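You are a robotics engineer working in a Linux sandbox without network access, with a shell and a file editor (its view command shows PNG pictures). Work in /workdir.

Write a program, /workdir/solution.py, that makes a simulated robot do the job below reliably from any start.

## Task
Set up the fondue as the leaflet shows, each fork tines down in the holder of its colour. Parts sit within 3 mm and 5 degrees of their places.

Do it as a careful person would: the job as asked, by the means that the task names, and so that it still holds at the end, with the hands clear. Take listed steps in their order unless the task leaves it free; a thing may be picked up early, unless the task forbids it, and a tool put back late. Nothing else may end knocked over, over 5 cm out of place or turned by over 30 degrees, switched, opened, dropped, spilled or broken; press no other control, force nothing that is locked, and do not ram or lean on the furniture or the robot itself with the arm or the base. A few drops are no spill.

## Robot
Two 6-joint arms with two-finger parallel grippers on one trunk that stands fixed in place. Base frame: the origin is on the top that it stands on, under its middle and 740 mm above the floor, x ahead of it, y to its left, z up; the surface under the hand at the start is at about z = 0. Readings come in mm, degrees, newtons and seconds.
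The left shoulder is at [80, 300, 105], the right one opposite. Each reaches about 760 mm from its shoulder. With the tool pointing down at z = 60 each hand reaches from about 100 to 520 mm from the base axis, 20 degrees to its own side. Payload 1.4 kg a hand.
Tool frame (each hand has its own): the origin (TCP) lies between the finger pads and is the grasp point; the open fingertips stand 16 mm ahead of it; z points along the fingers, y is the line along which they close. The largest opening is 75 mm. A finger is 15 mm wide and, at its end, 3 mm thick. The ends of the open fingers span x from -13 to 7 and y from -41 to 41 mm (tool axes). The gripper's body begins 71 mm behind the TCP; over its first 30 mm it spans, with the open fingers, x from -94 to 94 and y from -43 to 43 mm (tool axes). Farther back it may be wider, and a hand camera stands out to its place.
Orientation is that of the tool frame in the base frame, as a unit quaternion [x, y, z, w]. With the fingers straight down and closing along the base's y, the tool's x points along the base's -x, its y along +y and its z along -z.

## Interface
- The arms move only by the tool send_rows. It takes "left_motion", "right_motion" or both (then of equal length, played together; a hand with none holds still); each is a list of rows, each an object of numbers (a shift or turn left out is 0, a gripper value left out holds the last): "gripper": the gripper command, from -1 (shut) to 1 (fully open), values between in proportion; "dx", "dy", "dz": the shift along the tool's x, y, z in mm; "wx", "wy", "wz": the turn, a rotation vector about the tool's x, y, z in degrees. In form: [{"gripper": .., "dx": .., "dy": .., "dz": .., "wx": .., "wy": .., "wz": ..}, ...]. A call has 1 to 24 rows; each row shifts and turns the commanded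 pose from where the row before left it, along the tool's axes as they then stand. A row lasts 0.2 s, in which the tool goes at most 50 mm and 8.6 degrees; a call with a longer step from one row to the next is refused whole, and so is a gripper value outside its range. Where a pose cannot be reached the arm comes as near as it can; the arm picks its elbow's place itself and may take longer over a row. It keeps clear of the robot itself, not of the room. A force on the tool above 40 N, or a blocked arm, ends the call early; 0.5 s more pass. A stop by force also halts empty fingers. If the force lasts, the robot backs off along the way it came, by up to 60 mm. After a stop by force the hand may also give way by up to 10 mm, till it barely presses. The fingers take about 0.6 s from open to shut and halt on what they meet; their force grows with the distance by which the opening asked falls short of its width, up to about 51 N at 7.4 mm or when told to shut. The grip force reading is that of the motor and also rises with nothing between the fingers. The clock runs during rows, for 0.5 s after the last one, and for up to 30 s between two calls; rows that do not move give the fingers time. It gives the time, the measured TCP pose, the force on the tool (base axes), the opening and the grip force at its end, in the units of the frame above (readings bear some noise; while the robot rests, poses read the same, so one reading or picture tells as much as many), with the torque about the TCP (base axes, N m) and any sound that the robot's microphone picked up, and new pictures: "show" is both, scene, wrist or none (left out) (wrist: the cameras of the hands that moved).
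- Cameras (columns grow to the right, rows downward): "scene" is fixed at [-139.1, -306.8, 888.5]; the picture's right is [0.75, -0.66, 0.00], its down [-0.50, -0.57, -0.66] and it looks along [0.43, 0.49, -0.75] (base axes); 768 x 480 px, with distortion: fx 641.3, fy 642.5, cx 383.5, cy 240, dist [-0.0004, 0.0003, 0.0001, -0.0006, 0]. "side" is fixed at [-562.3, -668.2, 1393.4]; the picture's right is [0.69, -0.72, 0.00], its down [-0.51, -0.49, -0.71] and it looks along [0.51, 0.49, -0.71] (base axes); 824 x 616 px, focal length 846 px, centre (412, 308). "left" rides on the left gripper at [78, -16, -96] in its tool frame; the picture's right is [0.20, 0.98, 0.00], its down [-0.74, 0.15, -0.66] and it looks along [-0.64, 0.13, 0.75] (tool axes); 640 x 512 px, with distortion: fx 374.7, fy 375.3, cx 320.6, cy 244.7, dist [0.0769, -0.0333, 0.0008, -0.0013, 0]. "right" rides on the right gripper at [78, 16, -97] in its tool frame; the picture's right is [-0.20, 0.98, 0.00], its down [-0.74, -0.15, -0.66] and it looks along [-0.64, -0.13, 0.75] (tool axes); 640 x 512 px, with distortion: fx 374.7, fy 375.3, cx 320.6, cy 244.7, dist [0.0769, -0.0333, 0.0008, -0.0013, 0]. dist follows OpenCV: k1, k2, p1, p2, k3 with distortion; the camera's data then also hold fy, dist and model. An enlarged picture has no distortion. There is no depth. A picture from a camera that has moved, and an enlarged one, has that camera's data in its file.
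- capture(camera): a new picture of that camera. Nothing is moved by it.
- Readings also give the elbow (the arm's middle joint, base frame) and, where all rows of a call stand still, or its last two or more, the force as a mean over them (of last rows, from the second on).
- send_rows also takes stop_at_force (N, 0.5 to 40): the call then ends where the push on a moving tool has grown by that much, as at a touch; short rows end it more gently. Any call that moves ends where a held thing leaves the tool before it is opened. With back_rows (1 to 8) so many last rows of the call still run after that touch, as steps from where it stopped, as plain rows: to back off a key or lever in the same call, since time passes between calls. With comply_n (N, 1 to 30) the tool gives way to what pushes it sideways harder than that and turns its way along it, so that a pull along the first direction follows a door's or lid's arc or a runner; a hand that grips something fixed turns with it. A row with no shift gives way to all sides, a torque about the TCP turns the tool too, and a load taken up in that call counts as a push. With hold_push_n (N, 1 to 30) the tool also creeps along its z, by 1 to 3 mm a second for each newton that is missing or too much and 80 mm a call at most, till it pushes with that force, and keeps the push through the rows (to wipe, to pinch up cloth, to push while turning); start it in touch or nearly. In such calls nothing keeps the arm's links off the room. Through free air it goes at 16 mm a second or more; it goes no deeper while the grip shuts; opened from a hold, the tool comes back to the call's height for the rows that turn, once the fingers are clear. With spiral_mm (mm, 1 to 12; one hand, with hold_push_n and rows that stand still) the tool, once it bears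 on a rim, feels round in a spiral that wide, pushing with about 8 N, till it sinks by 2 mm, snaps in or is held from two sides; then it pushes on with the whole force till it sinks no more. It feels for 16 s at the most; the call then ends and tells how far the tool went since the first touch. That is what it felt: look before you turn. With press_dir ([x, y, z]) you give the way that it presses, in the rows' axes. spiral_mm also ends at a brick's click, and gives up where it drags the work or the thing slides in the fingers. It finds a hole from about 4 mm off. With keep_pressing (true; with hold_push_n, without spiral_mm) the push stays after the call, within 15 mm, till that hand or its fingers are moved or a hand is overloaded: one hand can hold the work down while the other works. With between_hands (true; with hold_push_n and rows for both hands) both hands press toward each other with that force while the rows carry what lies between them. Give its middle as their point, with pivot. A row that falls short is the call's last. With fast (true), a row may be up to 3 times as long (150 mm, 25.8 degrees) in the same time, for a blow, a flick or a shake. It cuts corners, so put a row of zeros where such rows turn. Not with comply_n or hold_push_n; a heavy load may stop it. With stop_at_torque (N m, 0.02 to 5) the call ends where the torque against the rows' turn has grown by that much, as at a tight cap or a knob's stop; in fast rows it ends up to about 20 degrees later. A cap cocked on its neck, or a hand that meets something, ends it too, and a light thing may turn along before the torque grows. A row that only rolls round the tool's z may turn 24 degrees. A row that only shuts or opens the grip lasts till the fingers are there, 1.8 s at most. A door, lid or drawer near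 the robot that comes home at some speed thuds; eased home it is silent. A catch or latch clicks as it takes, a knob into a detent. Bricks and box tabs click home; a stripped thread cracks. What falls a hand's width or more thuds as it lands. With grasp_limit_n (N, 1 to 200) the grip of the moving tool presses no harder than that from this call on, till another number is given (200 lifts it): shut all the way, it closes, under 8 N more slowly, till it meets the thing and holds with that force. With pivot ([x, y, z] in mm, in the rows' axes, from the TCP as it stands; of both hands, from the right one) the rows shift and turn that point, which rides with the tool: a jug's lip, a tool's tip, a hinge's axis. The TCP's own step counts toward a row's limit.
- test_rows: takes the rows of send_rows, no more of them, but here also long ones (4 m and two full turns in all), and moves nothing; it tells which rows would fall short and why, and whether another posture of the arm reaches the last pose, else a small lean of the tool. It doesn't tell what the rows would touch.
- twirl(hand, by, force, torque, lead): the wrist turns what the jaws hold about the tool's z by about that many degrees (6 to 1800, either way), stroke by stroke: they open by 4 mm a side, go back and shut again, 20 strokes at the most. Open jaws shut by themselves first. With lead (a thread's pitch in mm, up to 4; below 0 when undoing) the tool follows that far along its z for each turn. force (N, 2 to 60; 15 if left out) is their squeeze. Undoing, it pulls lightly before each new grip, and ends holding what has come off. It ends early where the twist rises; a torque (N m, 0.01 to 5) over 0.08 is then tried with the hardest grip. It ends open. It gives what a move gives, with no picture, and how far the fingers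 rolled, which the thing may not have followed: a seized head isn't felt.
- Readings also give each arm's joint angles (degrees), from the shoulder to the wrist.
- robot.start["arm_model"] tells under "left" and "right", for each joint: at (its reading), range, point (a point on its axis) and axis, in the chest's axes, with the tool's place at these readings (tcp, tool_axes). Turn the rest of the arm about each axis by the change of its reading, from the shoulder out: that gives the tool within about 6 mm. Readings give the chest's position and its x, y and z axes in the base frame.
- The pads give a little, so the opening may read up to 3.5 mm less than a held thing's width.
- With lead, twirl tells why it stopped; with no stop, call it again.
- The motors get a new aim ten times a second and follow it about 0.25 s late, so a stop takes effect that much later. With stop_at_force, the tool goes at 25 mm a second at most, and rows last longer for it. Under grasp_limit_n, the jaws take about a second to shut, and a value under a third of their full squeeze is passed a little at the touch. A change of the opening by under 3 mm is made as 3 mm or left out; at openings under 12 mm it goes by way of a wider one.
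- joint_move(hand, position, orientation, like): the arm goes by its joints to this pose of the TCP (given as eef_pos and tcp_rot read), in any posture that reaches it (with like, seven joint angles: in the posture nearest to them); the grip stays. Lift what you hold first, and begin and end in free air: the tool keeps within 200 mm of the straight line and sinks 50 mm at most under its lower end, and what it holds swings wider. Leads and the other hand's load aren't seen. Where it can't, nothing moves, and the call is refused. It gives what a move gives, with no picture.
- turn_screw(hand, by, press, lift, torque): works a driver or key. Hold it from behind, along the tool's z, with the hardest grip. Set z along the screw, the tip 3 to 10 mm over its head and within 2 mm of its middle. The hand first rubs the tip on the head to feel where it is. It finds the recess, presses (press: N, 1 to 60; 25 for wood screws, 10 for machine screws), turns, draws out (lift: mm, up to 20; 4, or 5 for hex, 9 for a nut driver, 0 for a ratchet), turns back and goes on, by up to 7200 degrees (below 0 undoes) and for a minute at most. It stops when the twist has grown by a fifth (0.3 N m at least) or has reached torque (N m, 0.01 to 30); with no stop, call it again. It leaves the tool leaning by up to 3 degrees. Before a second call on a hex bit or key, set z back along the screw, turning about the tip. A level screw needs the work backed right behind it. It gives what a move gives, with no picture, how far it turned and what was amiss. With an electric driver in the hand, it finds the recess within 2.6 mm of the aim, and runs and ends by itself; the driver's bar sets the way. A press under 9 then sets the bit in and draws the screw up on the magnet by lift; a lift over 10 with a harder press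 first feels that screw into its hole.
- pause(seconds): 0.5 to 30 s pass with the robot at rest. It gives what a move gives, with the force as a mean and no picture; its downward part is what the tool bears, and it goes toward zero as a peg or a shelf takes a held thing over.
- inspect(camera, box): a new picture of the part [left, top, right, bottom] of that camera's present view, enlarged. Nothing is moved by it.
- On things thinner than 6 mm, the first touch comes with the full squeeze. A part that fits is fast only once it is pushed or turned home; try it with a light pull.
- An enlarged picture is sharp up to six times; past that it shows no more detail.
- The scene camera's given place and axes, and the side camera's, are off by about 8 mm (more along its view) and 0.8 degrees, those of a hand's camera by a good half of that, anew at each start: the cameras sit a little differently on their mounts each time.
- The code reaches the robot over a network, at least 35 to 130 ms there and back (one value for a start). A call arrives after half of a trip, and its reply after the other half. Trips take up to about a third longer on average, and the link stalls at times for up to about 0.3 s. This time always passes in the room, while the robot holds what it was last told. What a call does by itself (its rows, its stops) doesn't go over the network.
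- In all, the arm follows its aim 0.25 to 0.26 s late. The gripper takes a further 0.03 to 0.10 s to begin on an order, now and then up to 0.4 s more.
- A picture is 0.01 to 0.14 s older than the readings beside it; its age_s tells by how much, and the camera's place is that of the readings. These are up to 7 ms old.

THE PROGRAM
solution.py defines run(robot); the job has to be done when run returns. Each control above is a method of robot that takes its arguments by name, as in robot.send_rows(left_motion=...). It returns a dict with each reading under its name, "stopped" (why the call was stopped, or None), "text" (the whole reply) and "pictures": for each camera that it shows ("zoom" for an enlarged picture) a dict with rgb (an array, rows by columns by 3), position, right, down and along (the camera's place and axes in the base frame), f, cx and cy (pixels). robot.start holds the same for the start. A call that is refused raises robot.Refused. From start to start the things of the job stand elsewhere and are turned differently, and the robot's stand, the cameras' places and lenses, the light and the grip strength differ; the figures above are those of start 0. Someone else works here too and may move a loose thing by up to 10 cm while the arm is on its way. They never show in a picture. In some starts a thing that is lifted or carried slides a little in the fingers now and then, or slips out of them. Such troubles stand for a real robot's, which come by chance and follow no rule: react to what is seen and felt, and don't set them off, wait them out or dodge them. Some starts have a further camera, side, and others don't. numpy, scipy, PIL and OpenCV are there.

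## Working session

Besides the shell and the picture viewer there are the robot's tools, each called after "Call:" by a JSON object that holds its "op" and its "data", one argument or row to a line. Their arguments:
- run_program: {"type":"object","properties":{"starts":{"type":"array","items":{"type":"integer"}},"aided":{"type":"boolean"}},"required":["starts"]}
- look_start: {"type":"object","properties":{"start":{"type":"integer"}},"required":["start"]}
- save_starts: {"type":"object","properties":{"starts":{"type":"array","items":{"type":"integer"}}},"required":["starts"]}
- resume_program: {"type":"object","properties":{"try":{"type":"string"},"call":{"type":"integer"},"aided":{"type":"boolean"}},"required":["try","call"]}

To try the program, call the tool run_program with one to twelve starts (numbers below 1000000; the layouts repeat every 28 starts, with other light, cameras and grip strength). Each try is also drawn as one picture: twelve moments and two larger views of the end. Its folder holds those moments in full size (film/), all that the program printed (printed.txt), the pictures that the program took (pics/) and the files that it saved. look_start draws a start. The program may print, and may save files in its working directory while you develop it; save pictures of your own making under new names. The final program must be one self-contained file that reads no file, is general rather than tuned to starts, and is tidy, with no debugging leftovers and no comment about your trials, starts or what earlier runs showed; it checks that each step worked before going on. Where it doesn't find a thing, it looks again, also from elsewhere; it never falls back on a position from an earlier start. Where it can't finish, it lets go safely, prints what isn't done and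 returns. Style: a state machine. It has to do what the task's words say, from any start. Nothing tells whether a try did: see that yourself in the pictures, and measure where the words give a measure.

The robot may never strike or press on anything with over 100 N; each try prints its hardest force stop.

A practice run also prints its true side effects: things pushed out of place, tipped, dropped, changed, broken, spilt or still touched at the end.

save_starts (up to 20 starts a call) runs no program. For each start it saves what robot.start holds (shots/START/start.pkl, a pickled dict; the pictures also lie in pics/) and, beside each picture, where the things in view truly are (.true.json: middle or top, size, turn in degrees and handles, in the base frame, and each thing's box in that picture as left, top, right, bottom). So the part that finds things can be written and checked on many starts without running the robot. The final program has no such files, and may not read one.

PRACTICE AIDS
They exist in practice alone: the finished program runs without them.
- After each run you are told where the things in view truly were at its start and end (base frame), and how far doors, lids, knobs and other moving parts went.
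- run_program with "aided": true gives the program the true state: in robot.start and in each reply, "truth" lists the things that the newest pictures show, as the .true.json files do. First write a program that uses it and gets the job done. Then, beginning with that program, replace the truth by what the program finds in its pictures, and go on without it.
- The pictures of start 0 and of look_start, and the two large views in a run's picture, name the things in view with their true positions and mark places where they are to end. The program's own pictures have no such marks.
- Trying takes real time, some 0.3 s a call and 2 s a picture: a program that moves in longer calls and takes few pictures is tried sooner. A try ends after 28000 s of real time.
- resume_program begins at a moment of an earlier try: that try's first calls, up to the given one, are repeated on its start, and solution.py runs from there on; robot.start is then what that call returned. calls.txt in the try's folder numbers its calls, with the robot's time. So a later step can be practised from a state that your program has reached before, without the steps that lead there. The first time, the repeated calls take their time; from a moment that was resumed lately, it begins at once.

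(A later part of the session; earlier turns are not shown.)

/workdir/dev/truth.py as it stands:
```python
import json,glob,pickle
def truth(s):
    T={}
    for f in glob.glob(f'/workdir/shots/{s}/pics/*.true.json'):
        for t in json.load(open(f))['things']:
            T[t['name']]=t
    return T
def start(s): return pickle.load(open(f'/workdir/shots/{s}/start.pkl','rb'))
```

```bash
cd /workdir; python3 - <<'E'
import re
for l in open('runs/004_start0/printed.txt'):
    if not l.strip(): continue
    l=re.sub(r'\| right_eef.*?chest axes: \[\[.*?\]\]','',l)
    l=re.sub(r"'truth.*",'',l).replace('left_','')
    print(l[:420].rstrip())
E
```

```text
/workdir/runs/004_start0 ['.link', 'solution.py', 'printed.txt', 'pics'] True solution.py
processor	: 0
vendor_id	: GenuineIntel
cpu family	: 6
model		: 167
model name	: Intel(R) Xeon(R) Processor
stepping	: 1
microcode	: 0x1
cpu MHz		: 2700.000
cache size	: 491520 KB
physical id	: 0
sibli 2
{'stopped': None, 'text': 'left hand would fall short: row 1 (row 1: joint 4 at its end (1 is at the shoulder); short by 175.0 mm and 0.0 degrees; no clear posture reaches the last pose from here)', 'left hand would fall short': 'row 1 (row 1: joint 4 at its end (1 is at the shoulder); short by 175.0 mm and 0.0 degrees; no clear posture reaches the last pose from here)',
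time_s: 0.8 | eef_pos: [399.3, 296.8, 129.9] | tcp_rot: [-0.004, 1.0, -0.004, 0.003] | force: [0.2, -0.3, -0.7] | mean force: [-0.79, -0.34, -0.11] | torque: [-0.04, -0.02, 0.0] | finger_gap: 75.0 | gripper_force: 0.1 | joint angles: [0.2, 24.8, 0.0, 73.1, 81.7, 89.5, 0.7] | elbow: [191.1, 299.0, 345.1]
time_s: 1.6 | eef_pos: [399.3, 296.8, 129.9] | tcp_rot: [-0.004, 1.0, -0.004, 0.003] | force: [-0.7, -0.6, -1.3] | mean force: [-0.23, -0.15, -0.31] | torque: [-0.01, -0.02, -0.01] | finger_gap: 75.0 | gripper_force: 0.0 | joint angles: [0.2, 24.8, 0.0, 73.1, 81.7, 89.5, 0.7] | elbow: [191.1, 299.0, 345.1]
time_s: 2.3 | eef_pos: [399.3, 296.8, 129.9] | tcp_rot: [-0.004, 1.0, -0.004, 0.003] | force: [-1.0, 0.5, 0.0] | mean force: [-0.75, -0.01, -0.01] | torque: [0.0, 0.03, -0.06] | finger_gap: 75.0 | gripper_force: 0.0 | joint angles: [0.2, 24.8, 0.0, 73.1, 81.7, 89.5, 0.7] | elbow: [191.1, 299.0, 345.1]
time_s: 3.1 | eef_pos: [399.0, 297.1, 129.8] | tcp_rot: [-0.004, 1.0, -0.004, 0.003] | force: [6.0, -1.2, 2.1] | torque: [0.0, 0.02, 0.03] | finger_gap: 75.0 | gripper_force: 0.0 | joint angles: [0.2, 24.7, 0.0, 73.2, 81.7, 89.5, 0.7] | elbow: [190.1, 300.1, 345.0]
time_s: 3.8 | eef_pos: [397.2, 296.9, 129.1] | tcp_rot: [-0.004, 1.0, -0.004, 0.001] | force: [7.8, 0.3, 2.3] | torque: [0.03, 0.06, -0.01] | finger_gap: 75.0 | gripper_force: 0.1 | joint angles: [0.2, 24.6, 0.0, 73.6, 81.6, 89.5, 0.7] | elbow: [190.1, 300.1, 345.0]
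time_s: 4.6 | eef_pos: [396.4, 297.2, 129.1] | tcp_rot: [-0.004, 1.0, -0.004, 0.001] | force: [8.0, -1.7, 2.4] | torque: [0.01, 0.02, 0.0] | finger_gap: 75.0 | gripper_force: 0.1 | joint angles: [0.2, 24.4, 0.0, 73.9, 81.6, 89.5, 0.7] | elbow: [189.2, 300.0, 345.7]
time_s: 5.3 | eef_pos: [394.8, 296.8, 129.2] | tcp_rot: [-0.004, 1.0, -0.004, 0.0] | force: [7.7, -0.3, 1.8] | torque: [0.01, 0.06, 0.03] | finger_gap: 75.0 | gripper_force: 0.1 | joint angles: [0.2, 24.1, 0.0, 74.3, 81.6, 89.5, 0.7] | elbow: [188.1, 299.1, 346.0]
time_s: 6.1 | eef_pos: [394.9, 297.0, 129.2] | tcp_rot: [-0.004, 1.0, -0.004, 0.0] | force: [-0.3, -0.7, -0.8] | torque: [-0.01, -0.01, -0.01] | finger_gap: 75.0 | gripper_force: 0.1 | joint angles: [0.2, 24.1, 0.0, 74.3, 81.6, 89.5, 0.7] | elbow: [188.2, 299.9, 346.0]
time_s: 6.8 | eef_pos: [396.5, 297.0, 130.7] | tcp_rot: [-0.004, 1.0, -0.004, 0.003] | force: [-5.5, -0.9, -2.3] | torque: [-0.04, 0.01, 0.0] | finger_gap: 75.0 | gripper_force: 0.1 | joint angles: [0.2, 24.2, 0.0, 73.8, 81.6, 89.5, 0.7] | elbow: [188.2, 299.9, 346.0]
time_s: 7.6 | eef_pos: [396.6, 296.9, 130.6] | tcp_rot: [-0.004, 1.0, -0.004, 0.003] | force: [-4.8, -0.6, -1.9] | torque: [-0.02, 0.04, 0.0] | finger_gap: 75.0 | gripper_force: 0.1 | joint angles: [0.2, 24.2, 0.0, 73.8, 81.6, 89.5, 0.7] | elbow: [188.2, 299.9, 346.0]
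time_s: 8.3 | eef_pos: [399.2, 297.1, 130.9] | tcp_rot: [-0.004, 1.0, -0.004, 0.005] | force: [-8.3, 0.2, -3.3] | torque: [0.01, -0.05, 0.0] | finger_gap: 75.0 | gripper_force: 0.1 | joint angles: [0.2, 24.6, 0.0, 73.2, 81.7, 89.5, 0.7] | elbow: [189.9, 300.1, 345.1]
time_s: 9.5 | eef_pos: [337.7, 238.0, 130.6] | tcp_rot: [0.005, 1.0, -0.005, -0.004] | force: [5.4, -0.4, 2.1] | torque: [0.05, 0.07, -0.06] | finger_gap: 75.0 | gripper_force: 0.2 | joint angles: [10.6, 12.4, 0.0, 89.6, 78.3, 89.4, 10.0] | elbow: [136.2, 285.9, 363.1]
time_s: 11.0 | eef_pos: [338.8, 237.3, 130.2] | tcp_rot: [0.0, 1.0, -0.005, -0.001] | force: [4.8, -2.0, 1.8] | mean force: [5.85, -1.15, 2.23] | torque: [-0.04, 0.05, -0.09] | finger_gap: 75.0 | gripper_force: 0.0 | joint angles: [10.7, 12.4, 0.0, 89.7, 77.9, 89.4, 10.7] | elbow: [135.0, 286.1, 363.2]
time_s: 12.2 | eef_pos: [402.1, 296.7, 129.8] | tcp_rot: [-0.013, 1.0, -0.004, 0.012] | force: [-5.7, 0.5, -2.8] | torque: [-0.08, -0.04, 0.05] | finger_gap: 75.0 | gripper_force: 0.1 | joint angles: [0.1, 24.5, 0.0, 73.5, 80.7, 89.5, 1.6] | elbow: [189.0, 299.7, 345.0]
time_s: 13.7 | eef_pos: [400.2, 297.3, 130.4] | tcp_rot: [-0.009, 1.0, -0.004, 0.007] | force: [-7.5, -0.3, -2.8] | mean force: [-7.52, -0.04, -3.11] | torque: [0.03, -0.07, 0.07] | finger_gap: 75.0 | gripper_force: 0.0 | joint angles: [0.1, 24.6, 0.0, 73.3, 81.3, 89.5, 1.0] | elbow: [190.2, 300.0, 345.0]
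time_s: 14.8 | eef_pos: [399.2, 297.4, 128.7] | tcp_rot: [-0.008, 1.0, -0.004, 0.003] | force: [6.8, 1.0, 2.5] | mean force: [-4.28, 0.16, -1.66] | torque: [0.03, 0.0, 0.05] | finger_gap: 0.0 | gripper_force: 35.7 | joint angles: [0.1, 24.8, 0.0, 73.3, 81.5, 89.5, 1.0] | elbow: [191.2, 300.0, 345.2]
dict_keys(['stopped', 'text', 'time_s', 'eef_pos', 'tcp_rot', 'force', 'mean force', 'torque', 'finger_gap', 'gripper_force', 'joint angles', 'elbow', 'right_eef_pos', 'right_tcp_rot', 'right_force', 'right_mean force', 'right_torque', 'right_finger_gap', 'right_gripper_force', 'right_joint angles', 'right_elbow', "left joints allow a turn about the tool's z of", 'chest position', 'chest axes',
dict_keys(['stopped', 'text', 'taken',
dict_keys(['stopped', 'text', '3.22 times; it has an f, cx and cy of its own',
[{'name': 'fondue slate', 'centre': [423.0, 213.0, 34.0], 'size': [210.0, 160.0, 68.0], 'yaw': -94.0, 'tilt': 0, 'foot_top_z': [0.0, 68.0]}, {'name': 'blue fondue fork', 'centre': [449.0, -1.0, 15.0], 'size': [12.0, 12.0, 157.0], 'yaw': 2.0, 'tilt': 87, 'foot_top_z': [2.0, 27.0]}, {'name': 'yellow fondue fork', 'centre': [377.0, -3.0, 15.0], 'size': [12.0, 12.0, 157.0], 'yaw': 2.0, 'tilt': 87, 'foot_top_z': [2.0, 27.
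```

```bash
cd /workdir/dev; cat > mot.py <<'E'
import numpy as np,pickle,cv2
from kin import *
np.set_printoptions(precision=2,suppress=True,linewidth=200)
def cam_pose(p): return pose(np.c_[p['right'],p['down'],p['along']],p['position'])
def ortho(T):
    u,_,v=np.linalg.svd(T[:3,:3]); return pose(u@v,T[:3,3])
class Arm:
    def __init__(s,robot,side):
        s.robot,s.side=robot,side; s.last=robot.start
        s.cmd=read_pose(robot.start,side)
        s.X=ortho(inv(s.cmd)@cam_pose(robot.start['pictures'][side]))
    @property
    def T(s): return read_pose(s.last,s.side)
    @property
    def q(s): return read_q(s.last,s.side)
    def play(s,poses,grip=None,**kw):
        for i in range(0,len(poses),24):
            rows=[]
            for P in poses[i:i+24]:
                d=inv(s.cmd)@P; w=Rot.from_matrix(d[:3,:3]).as_rotvec()/D
                row=dict(zip(('dx','dy','dz','wx','wy','wz'),map(float,np.r_[d[:3,3],w])))
                if grip is not None: row['gripper']=float(grip)
                rows.append(row); s.cmd=ortho(P)
            s.last=s.robot.send_rows(**{s.side+'_motion':rows},**kw)
            if s.last['stopped']:
                print('STOP',s.last['stopped']); s.cmd=s.T; break
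        return s.last
    def line(s,G,step=30,ang=6,**kw):
        d=diff(s.cmd,G); n=int(max(np.linalg.norm(d[:3])/step,np.linalg.norm(d[3:])/ang))+1
        A=s.cmd
        return s.play([pose(Rot.from_rotvec(d[3:]*D*t).as_matrix()@A[:3,:3],A[:3,3]+d[:3]*t) for t in np.arange(1,n+1)/n],**kw)
    def joints(s,G,step=35,ang=7,**kw):
        q0,q1=ik(s.cmd,s.side),ik(G,s.side)
        for n in range(1,200):
            P=[fk(q0+(q1-q0)*t,s.side) for t in np.arange(n+1)/n]
            ds=np.array([diff(a,b) for a,b in zip(P,P[1:])])
            if np.linalg.norm(ds[:,:3],axis=1).max()<step and np.linalg.norm(ds[:,3:],axis=1).max()<ang: break
        return s.play(P[1:],**kw)
    def grip(s,gap,**kw): return s.play([s.cmd],grip=gap/37.5-1,**kw)
    def pause(s,t=1.0):
        s.last=s.robot.pause(seconds=t); return s.last
def project(p,P,C=None):
    C=cam_pose(p) if C is None else C
    x=(np.atleast_2d(P)-C[:3,3])@C[:3,:3]; u=x[:,:2]/x[:,2:]
    if 'dist' in p:
        k1,k2,p1,p2,k3=p['dist']; r=(u*u).sum(1); a,b=u.T; g=1+k1*r+k2*r*r+k3*r**3
        u=np.c_[a*g+2*p1*a*b+p2*(r+2*a*a),b*g+p1*(r+2*b*b)+2*p2*a*b]
    return u*[p['f'],p.get('fy',p['f'])]+[p['cx'],p['cy']]
def look_pose(arm,P,az,el,dist,minz=95):
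    """tool pose whose camera sees P from azimuth az, elevation el, high in its picture"""
    best=None
    d=-np.array([np.cos(el*D)*np.cos(az*D),np.cos(el*D)*np.sin(az*D),np.sin(el*D)])
    for r in range(0,360,10):
      for up in (18,10):
        R=rz(np.degrees(np.arctan2(d[1],d[0])))@ry(np.degrees(np.arccos(d[2])))@rz(r)@rx(-up)
        T=pose(R,np.array(P)-d*dist)@inv(arm.X)
        q=ik(T,arm.side); m=margin(q)
        if T[2,3]<minz or m<3: continue
        sc=min(m,15)+up*.3+T[2,3]*.01
        if best is None or sc>best[0]: best=(sc,T)
    return best and best[1]
E
cat > ex1.py <<'E'
from mot import *
def run(robot):
    L,R=Arm(robot,'left'),Arm(robot,'right')
    log=[]
    # gripper shape: right camera looks at left gripper held level
    R.joints(tool([330,-200,260],10,40))
    L.joints(tool([330,200,260],-20,40))
    C=np.array([350,-250,330.])
    Rc=np.c_[[1,0,0],[0,0,1],[0,-1,0]]
    best=None
    for az in (-90,-100,-110,-120,-130,-140):
        T=look_pose(R,[400,130,300],az,0,330,minz=200)
        if T is not None: print(az); break
    R.joints(T); R.pause()
    for roll in (0,90,-90):
      for gap in (75,0):
        G=tool([0,0,0],az+90,90,roll); G[:3,3]=np.array([400,130,300])+G[:3,:3]@[20,0,50]
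        print(ik(G,'left'))
        L.joints(G,grip=gap/37.5-1); L.pause()
        p=robot.capture(camera='right')['pictures']['right']
        c=project(p,[400,130,300])[0]
        z=robot.inspect(camera='right',box=[int(c[0]-150),max(0,int(c[1]-120)),int(c[0]+150),max(0,int(c[1]-120))+240])['pictures']['zoom']
        w=robot.capture(camera='left')['pictures']['left']
        log.append(dict(T=L.T,q=L.q,gap=gap,zoom=z,full=p,own=w,qr=R.q))
    pickle.dump(log,open('log.pkl','wb'))
E
cat > ../solution.py <<'E'
import sys
sys.path.insert(0,'/workdir/dev')
from ex1 import run
E
python3 -c "
from mot import *; from truth import *
class Rb: start=start(0)
R=Arm(Rb,'right')
for az in (-90,-100,-110,-120,-130,-140):
    T=look_pose(R,[400,130,300],az,0,330,minz=200)
    print(az,None if T is None else (T[:3,3],ik(T,'right')))
    for roll in (0,90,-90):
        G=tool([0,0,0],az+90,90,roll); G[:3,3]=np.array([400,130,300])+G[:3,:3]@[20,0,50]
        print('   ',ik(G,'left'))
"
```

```text
-90 (array([394.13, -80.  , 334.6 ]), array([ 15.22,   7.67,  65.59,  68.39,  29.5 , -70.3 ]))
    [ 37.27 -13.75 126.   -22.25 127.27  -0.  ]
    [ 40.97  -9.09 127.9  -28.81 130.97 -90.  ]
    [ 33.17 -15.93 133.14 -27.21 123.17  90.  ]
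-100 (array([363.76, -76.85, 335.09]), array([ 18.4 ,  -2.24,  77.36,  56.81,  35.9 , -47.77]))
    [ 33.63 -16.16 127.75 -21.59 113.63  -0.  ]
    [ 38.12 -12.58 130.67 -28.1  118.12 -90.  ]
    [ 28.81 -17.18 134.01 -26.83 108.81  90.  ]
-110 (array([328.39, -67.41, 335.09]), array([ 26.69, -14.92,  90.9 ,  44.4 ,  50.79, -32.06]))
    [ 29.45 -17.53 128.7  -21.17  99.45  -0.  ]
    [ 34.49 -15.27 132.67 -27.4  104.49 -90.  ]
    [ 24.26 -17.17 134.   -26.83  94.26  90.  ]
-120 (array([295.2 , -51.98, 335.09]), array([ 40.09, -22.27,  97.24,  39.41,  71.65, -19.84]))
    [ 25.05 -17.72 128.83 -21.11  85.05   0.  ]
    [ 30.27 -16.91 133.82 -26.91  90.27 -90.  ]
    [ 19.91 -15.9  133.12 -27.22  79.91  90.  ]
-130 (array([265.19, -31.02, 335.09]), array([ 56.91, -23.56,  98.29,  38.49,  96.26,  -9.04]))
    [ 20.77 -16.71 128.13 -21.43  70.77   0.  ]
    [ 25.74 -17.32 134.1  -26.78  75.74 -90.  ]
    [ 16.07 -13.52 131.39 -27.87  66.07  90.  ]
-140 (array([239.28,  -5.16, 335.09]), array([ 72.07, -18.6 ,  94.42,  40.85, 119.15,   2.02]))
    [ 16.93 -14.6  126.63 -22.03  56.93   0.  ]
    [ 21.29 -16.45 133.5  -27.05  61.29 -90.  ]
    [ 12.96 -10.25 128.85 -28.6   52.96  90.  ]
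```

Call:
{"op": "run_program", "data": {
  "starts": [0]
}}

```text
start 0: the program ran to its end; ended at 34 s after 35 calls; force stops 0; side effects: none; picture: runs/005_start0/film.png
truly, at the start (base frame, mm): fondue slate middle [423.0, 213.0, 34.0], turned -94.0 degrees; blue fondue fork middle [449.0, -1.0, 15.0], turned 2.0 degrees; yellow fondue fork middle [377.0, -3.0, 15.0], turned 2.0 degrees; green fondue fork middle [485.0, 0.0, 15.0], turned 2.0 degrees; white fondue fork middle [413.0, -2.0, 15.0], turned 2.0 degrees; fondue burner middle [271.0, 310.0, 16.0], turned -168.0 degrees; flame ring middle [287.0, 451.0, 6.0], turned 90.0 degrees; pot stand middle [493.0, 435.0, 36.0], turned -92.0 degrees; fondue pot middle [602.0, -53.0, 28.0], turned -90.0 degrees; splash guard middle [508.0, -186.0, 12.0], turned -91.0 degrees; fondue lid middle [287.0, -15.0, 15.0], turned 153.0 degrees; new cone middle [288.0, -286.0, 17.0], turned -90.0 degrees; crank nut middle [236.0, -406.0, 125.0], turned -90.0 degrees; bridge bar middle [236.0, -406.0, 93.0], turned -90.0 degrees; leaflet middle [448.0, -497.0, 133.0], turned -110.0 degrees; coffee mill middle [236.0, -406.0, 63.0], turned -90.0 degrees
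truly, at the end (base frame, mm): fondue slate middle [423.0, 213.0, 34.0], turned -94.0 degrees; blue fondue fork middle [449.0, -1.0, 15.0], turned 2.0 degrees; yellow fondue fork middle [377.0, -3.0, 15.0], turned 2.0 degrees; green fondue fork middle [485.0, 0.0, 15.0], turned 2.0 degrees; white fondue fork middle [413.0, -2.0, 15.0], turned 2.0 degrees; fondue burner middle [271.0, 310.0, 16.0], turned -168.0 degrees; flame ring middle [287.0, 451.0, 6.0], turned 90.0 degrees; pot stand middle [493.0, 435.0, 36.0], turned -92.0 degrees; fondue pot middle [602.0, -53.0, 28.0], turned -90.0 degrees; splash guard middle [508.0, -186.0, 12.0], turned -91.0 degrees; fondue lid middle [287.0, -15.0, 15.0], turned 153.0 degrees; fork rest middle [432.0, -9.0, 6.0], turned -88.0 degrees; leaflet middle [694.0, 232.0, 133.0], turned -109.0 degrees; new cone middle [288.0, -286.0, 17.0], turned -90.0 degrees; crank nut middle [236.0, -406.0, 125.0], turned -90.0 degrees; bridge bar middle [236.0, -406.0, 93.0], turned -90.0 degrees
-90
[ 37.27 -13.75 126.   -22.25 127.27  -0.  ]
[ 37.27 -13.75 126.   -22.25 127.27  -0.  ]
[ 40.97  -9.09 127.9  -28.81 130.97 -90.  ]
[ 40.97  -9.09 127.9  -28.81 130.97 -90.  ]
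[ 33.17 -15.93 133.14 -27.21 123.17  90.  ]
[ 33.17 -15.93 133.14 -27.21 123.17  90.  ]
```

```bash
cd /workdir; cat > dev/mont.py <<'E'
import sys,glob,numpy as np,cv2
def mont(ims,out,cols=3,scale=1.0,labels=None):
    ims=[cv2.resize(i,None,fx=scale,fy=scale,interpolation=cv2.INTER_AREA) if scale!=1 else i.copy() for i in ims]
    h=max(i.shape[0] for i in ims);w=max(i.shape[1] for i in ims)
    rows=(len(ims)+cols-1)//cols
    M=np.zeros((rows*h,cols*w,3),np.uint8)
    for k,i in enumerate(ims):
        i=np.ascontiguousarray(i)
        if labels: cv2.putText(i,str(labels[k]),(3,14),0,.5,(255,255,0),1)
        M[k//cols*h:k//cols*h+i.shape[0],k%cols*w:k%cols*w+i.shape[1]]=i
    cv2.imwrite('/workdir/view/'+out+'.png',M[...,::-1])
def last(): return sorted(glob.glob('/workdir/runs/*'))[-1]
E
cd dev; python3 -c "
from mont import *; import pickle
L=pickle.load(open(last()+'/log.pkl','rb'))
g=lambda i:(255*(i/255.)**.6).astype('uint8')
mont([g(l['zoom']['rgb']) for l in L],'a')
mont([g(l['own']['rgb']) for l in L[:2]],'b',2)
"
```

```text
(no output)
```

View /workdir/view/a.png

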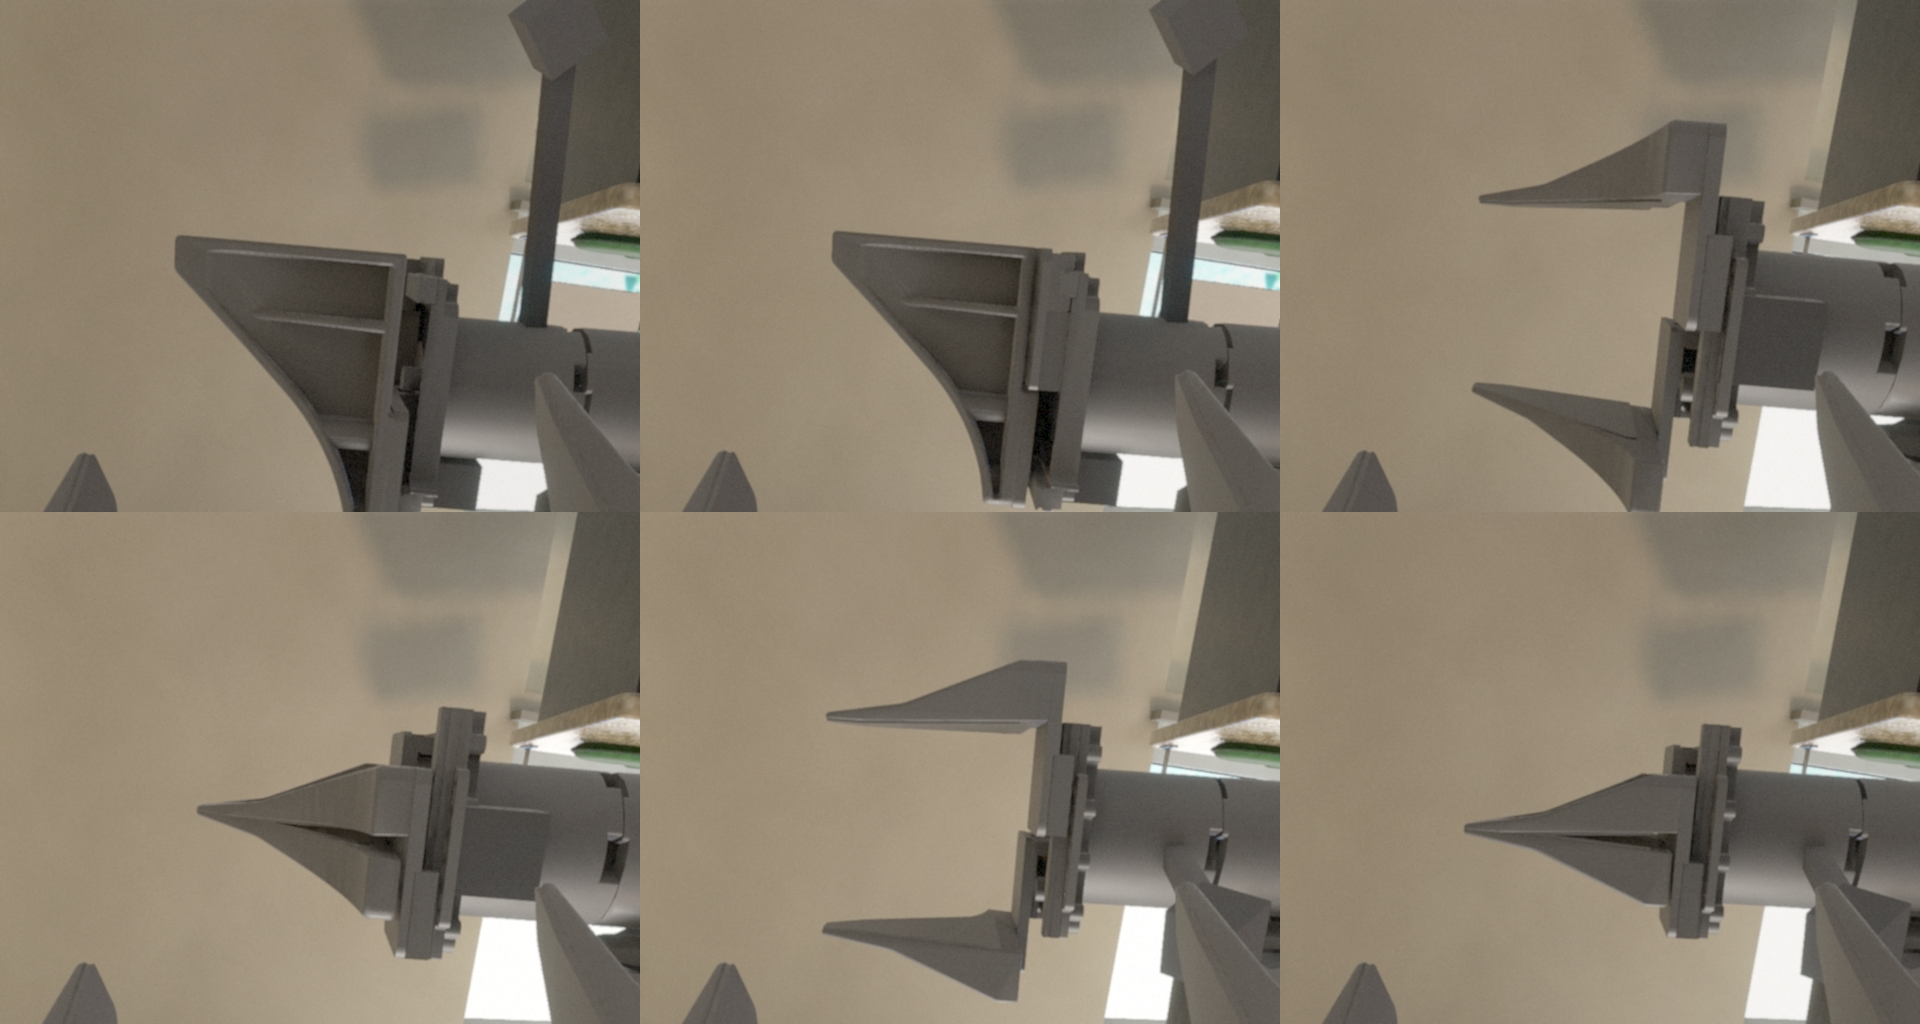

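View /workdir/view/b.png

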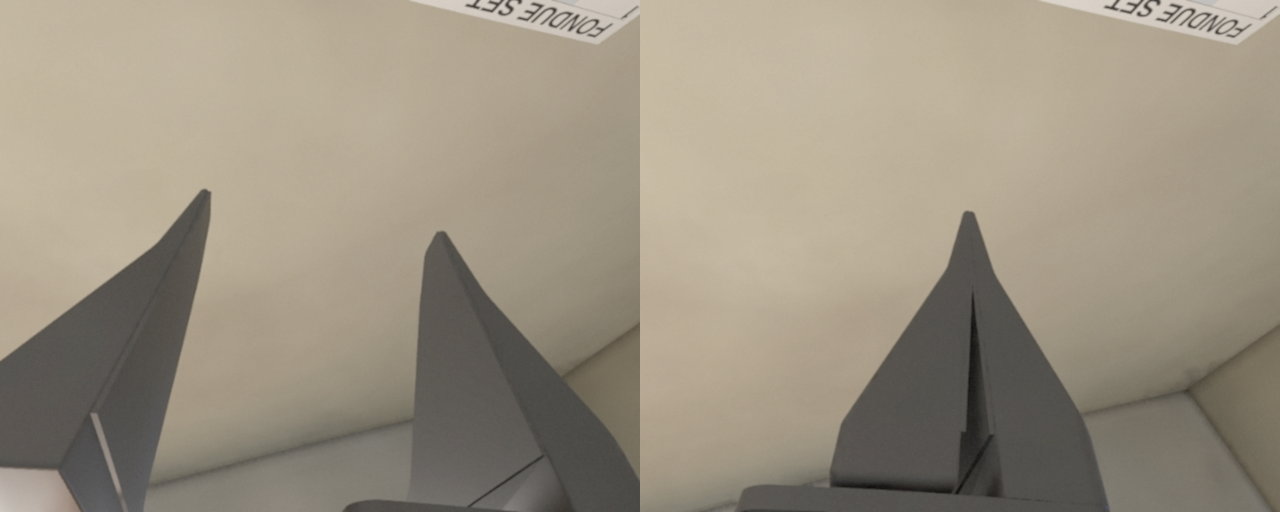

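```bash
cd /workdir/dev; cat > ex2.py <<'E'
from mot import *
from truth import truth
def zoom(robot,cam,p,P,rad):
    c=project(p,P)[0]; h=rad*p['f']/np.linalg.norm(P-p['position'])
    return robot.inspect(camera=cam,box=[int(max(0,c[0]-h)),int(max(0,c[1]-h*.8)),int(min(p['rgb'].shape[1],c[0]+h)),int(min(p['rgb'].shape[0],c[1]+h*.8))])['pictures']['zoom']
def plan(A,T):
    out=[]
    for side,name,rad in [('left','fondue slate',135),('left','fondue burner',60),('left','flame ring',60),('left','pot stand',100),('right','fondue pot',100),('right','splash guard',90),('right','fondue lid',65),('right','white fondue fork',110)]:
        arm=A[side]; P=np.array(T[name]['centre'],float)
        az0=np.degrees(np.arctan2(*(np.array([60,300 if side=='left' else -300])-P[:2])[::-1]))
        for el in (70,50,28):
            G=None
            for dist in (260,300,340,380):
                for da in (0,25,-25,50,-50,75,-75,100,-100):
                    G=look_pose(arm,P,az0+da,el,dist,minz=115 if side=='left' else 150)
                    if G is not None and G[0,3]<520 and G[1,3]>-330 and ik(G,side)[1]>-40: break
                    G=None
                if G is not None: break
            if G is not None: out.append((side,name,rad,el,P,G))
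    return out
def run(robot):
    A={s:Arm(robot,s) for s in('left','right')}
    T=truth(0); log=[]
    home={'left':tool([330,300,220],0,25),'right':tool([330,-230,240],10,30)}
    for s in A: A[s].joints(home[s])
    for side,name,rad,el,P,G in plan(A,T):
        a=A[side]; a.joints(G); a.pause(1)
        p=robot.capture(camera=side)['pictures'][side]
        log.append(dict(name=name,el=el,side=side,T=a.T,q=a.q,full=p,zoom=zoom(robot,side,p,P,rad)))
        a.joints(home[side])
    pickle.dump(log,open('log.pkl','wb'))
E
sed -i 's/ex1/ex2/' ../solution.py
python3 -c "
from ex2 import *; from truth import *
class Rb: start=start(0)
for o in plan({s:Arm(Rb,s) for s in('left','right')},truth(0)): print(o[1],o[3],o[5][:3,3],ik(o[5],o[0]))
"
```

```text
fondue slate 70 [385.39 258.93 164.92] [-12.62   8.54  94.41  69.9   60.59  49.96]
fondue slate 50 [362.65 227.1  163.71] [15.25  2.96 92.13 68.08 90.58 -9.97]
fondue slate 28 [319.79 237.38 131.05] [ 16.23 -27.52 129.79  38.93  91.79  -9.53]
fondue burner 70 [216.24 342.86 144.79] [-56.54 -19.95 125.93  80.12  57.76  28.62]
fondue burner 50 [209.11 306.72 145.71] [  1.08 -32.88 122.42  73.66  91.16  -8.04]
flame ring 70 [232.96 457.44 139.05] [-66.78  -4.42 112.19  72.42  62.59  31.07]
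flame ring 50 [235.59 416.38 135.71] [-30.98 -19.6  117.68  65.1   90.83  -9.13]
flame ring 28 [213.71 330.11 121.82] [ 15.77 -36.27 132.44  71.68 127.18  58.65]
pot stand 70 [437.18 455.2  166.92] [-38.27  24.78  72.97  72.28  61.36  55.77]
pot stand 50 [433.94 416.22 165.71] [-15.91  21.76  68.59  72.81  90.47 -10.33]
pot stand 28 [391.86 403.1  133.05] [-15.36  -8.98 116.86  33.31  91.29 -10.15]
fondue pot 70 [506.84 -86.69 270.16] [ 15.6   29.42  44.68  76.58  74.63 104.32]
fondue pot 50 [496.53 -67.79 177.3 ] [ 40.41  39.68  47.63  71.02 116.51 -53.92]
fondue pot 28 [ 440.33 -126.93  162.27] [ 25.9    6.14  95.53  39.42  90.79 -10.67]
splash guard 70 [ 470.55 -182.09  151.33] [ 27.68  29.96  64.67  77.27 106.12 -71.41]
splash guard 50 [ 421.98 -208.13  172.44] [ 15.6   17.5   72.83  72.75  90.29 -10.49]
splash guard 28 [ 301.55 -238.77  165.05] [ 17.   -30.97 123.73  48.35  91.62  -9.64]
fondue lid 70 [238.59 -22.98 150.74] [ 75.09  13.42  90.17  74.89 114.33 -54.62]
fondue lid 50 [231.85 -84.62 175.44] [ 53.27  -4.43  96.72  70.79  90.43 -10.03]
fondue lid 28 [  98.81 -115.74  167.54] [ 98.16 -32.5  120.93  72.69 125.27  61.68]
white fondue fork 70 [363.97  -0.34 150.74] [ 58.54  35.42  58.69  82.01 114.08 -60.38]
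white fondue fork 50 [341.06 -55.06 175.13] [ 45.31  17.15  73.12  72.89  95.32 -16.05]
white fondue fork 28 [ 250.32 -139.64  168.05] [ 42.9  -30.91 123.    49.01  91.62  -9.64]
```

Call:
{"op": "run_program", "data": {
  "starts": [0]
}}

```text
start 0: the program ran to its end; ended at 156 s after 117 calls; force stops 0; side effects: none; picture: runs/006_start0/film.png
truly, at the start (base frame, mm): fondue slate middle [423.0, 213.0, 34.0], turned -94.0 degrees; blue fondue fork middle [449.0, -1.0, 15.0], turned 2.0 degrees; yellow fondue fork middle [377.0, -3.0, 15.0], turned 2.0 degrees; green fondue fork middle [485.0, 0.0, 15.0], turned 2.0 degrees; white fondue fork middle [413.0, -2.0, 15.0], turned 2.0 degrees; fondue burner middle [271.0, 310.0, 16.0], turned -168.0 degrees; flame ring middle [287.0, 451.0, 6.0], turned 90.0 degrees; pot stand middle [493.0, 435.0, 36.0], turned -92.0 degrees; fondue pot middle [602.0, -53.0, 28.0], turned -90.0 degrees; splash guard middle [508.0, -186.0, 12.0], turned -91.0 degrees; fondue lid middle [287.0, -15.0, 15.0], turned 153.0 degrees; new cone middle [288.0, -286.0, 17.0], turned -90.0 degrees; crank nut middle [236.0, -406.0, 125.0], turned -90.0 degrees; bridge bar middle [236.0, -406.0, 93.0], turned -90.0 degrees; leaflet middle [448.0, -497.0, 133.0], turned -110.0 degrees; coffee mill middle [236.0, -406.0, 63.0], turned -90.0 degrees
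truly, at the end (base frame, mm): fondue slate middle [423.0, 213.0, 34.0], turned -94.0 degrees; blue fondue fork middle [449.0, -1.0, 15.0], turned 2.0 degrees; yellow fondue fork middle [377.0, -3.0, 15.0], turned 2.0 degrees; green fondue fork middle [485.0, 0.0, 15.0], turned 2.0 degrees; white fondue fork middle [413.0, -2.0, 15.0], turned 2.0 degrees; fondue burner middle [271.0, 310.0, 16.0], turned -168.0 degrees; flame ring middle [287.0, 451.0, 6.0], turned 90.0 degrees; pot stand middle [493.0, 435.0, 36.0], turned -92.0 degrees; fondue pot middle [602.0, -53.0, 28.0], turned -90.0 degrees; splash guard middle [508.0, -186.0, 12.0], turned -91.0 degrees; fondue lid middle [287.0, -15.0, 15.0], turned 153.0 degrees; crank nut middle [236.0, -406.0, 125.0], turned -90.0 degrees; new cone middle [288.0, -286.0, 17.0], turned -90.0 degrees; bridge bar middle [236.0, -406.0, 93.0], turned -90.0 degrees; mill crank middle [196.0, -406.0, 121.0], turned -180.0 degrees; coffee mill middle [236.0, -406.0, 63.0], turned -90.0 degrees
```

```bash
cd /workdir/dev; python3 -c "
from mont import *; import pickle
print(last())
L=pickle.load(open(last()+'/log.pkl','rb'))
g=lambda i:(255*(i/255.)**.75).astype('uint8')
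mont([g(l['zoom']['rgb']) for l in L[:11]],'a',4,.75)
mont([g(l['zoom']['rgb']) for l in L[11:]],'b',4,.75)
"
```

```text
/workdir/runs/006_start0
```

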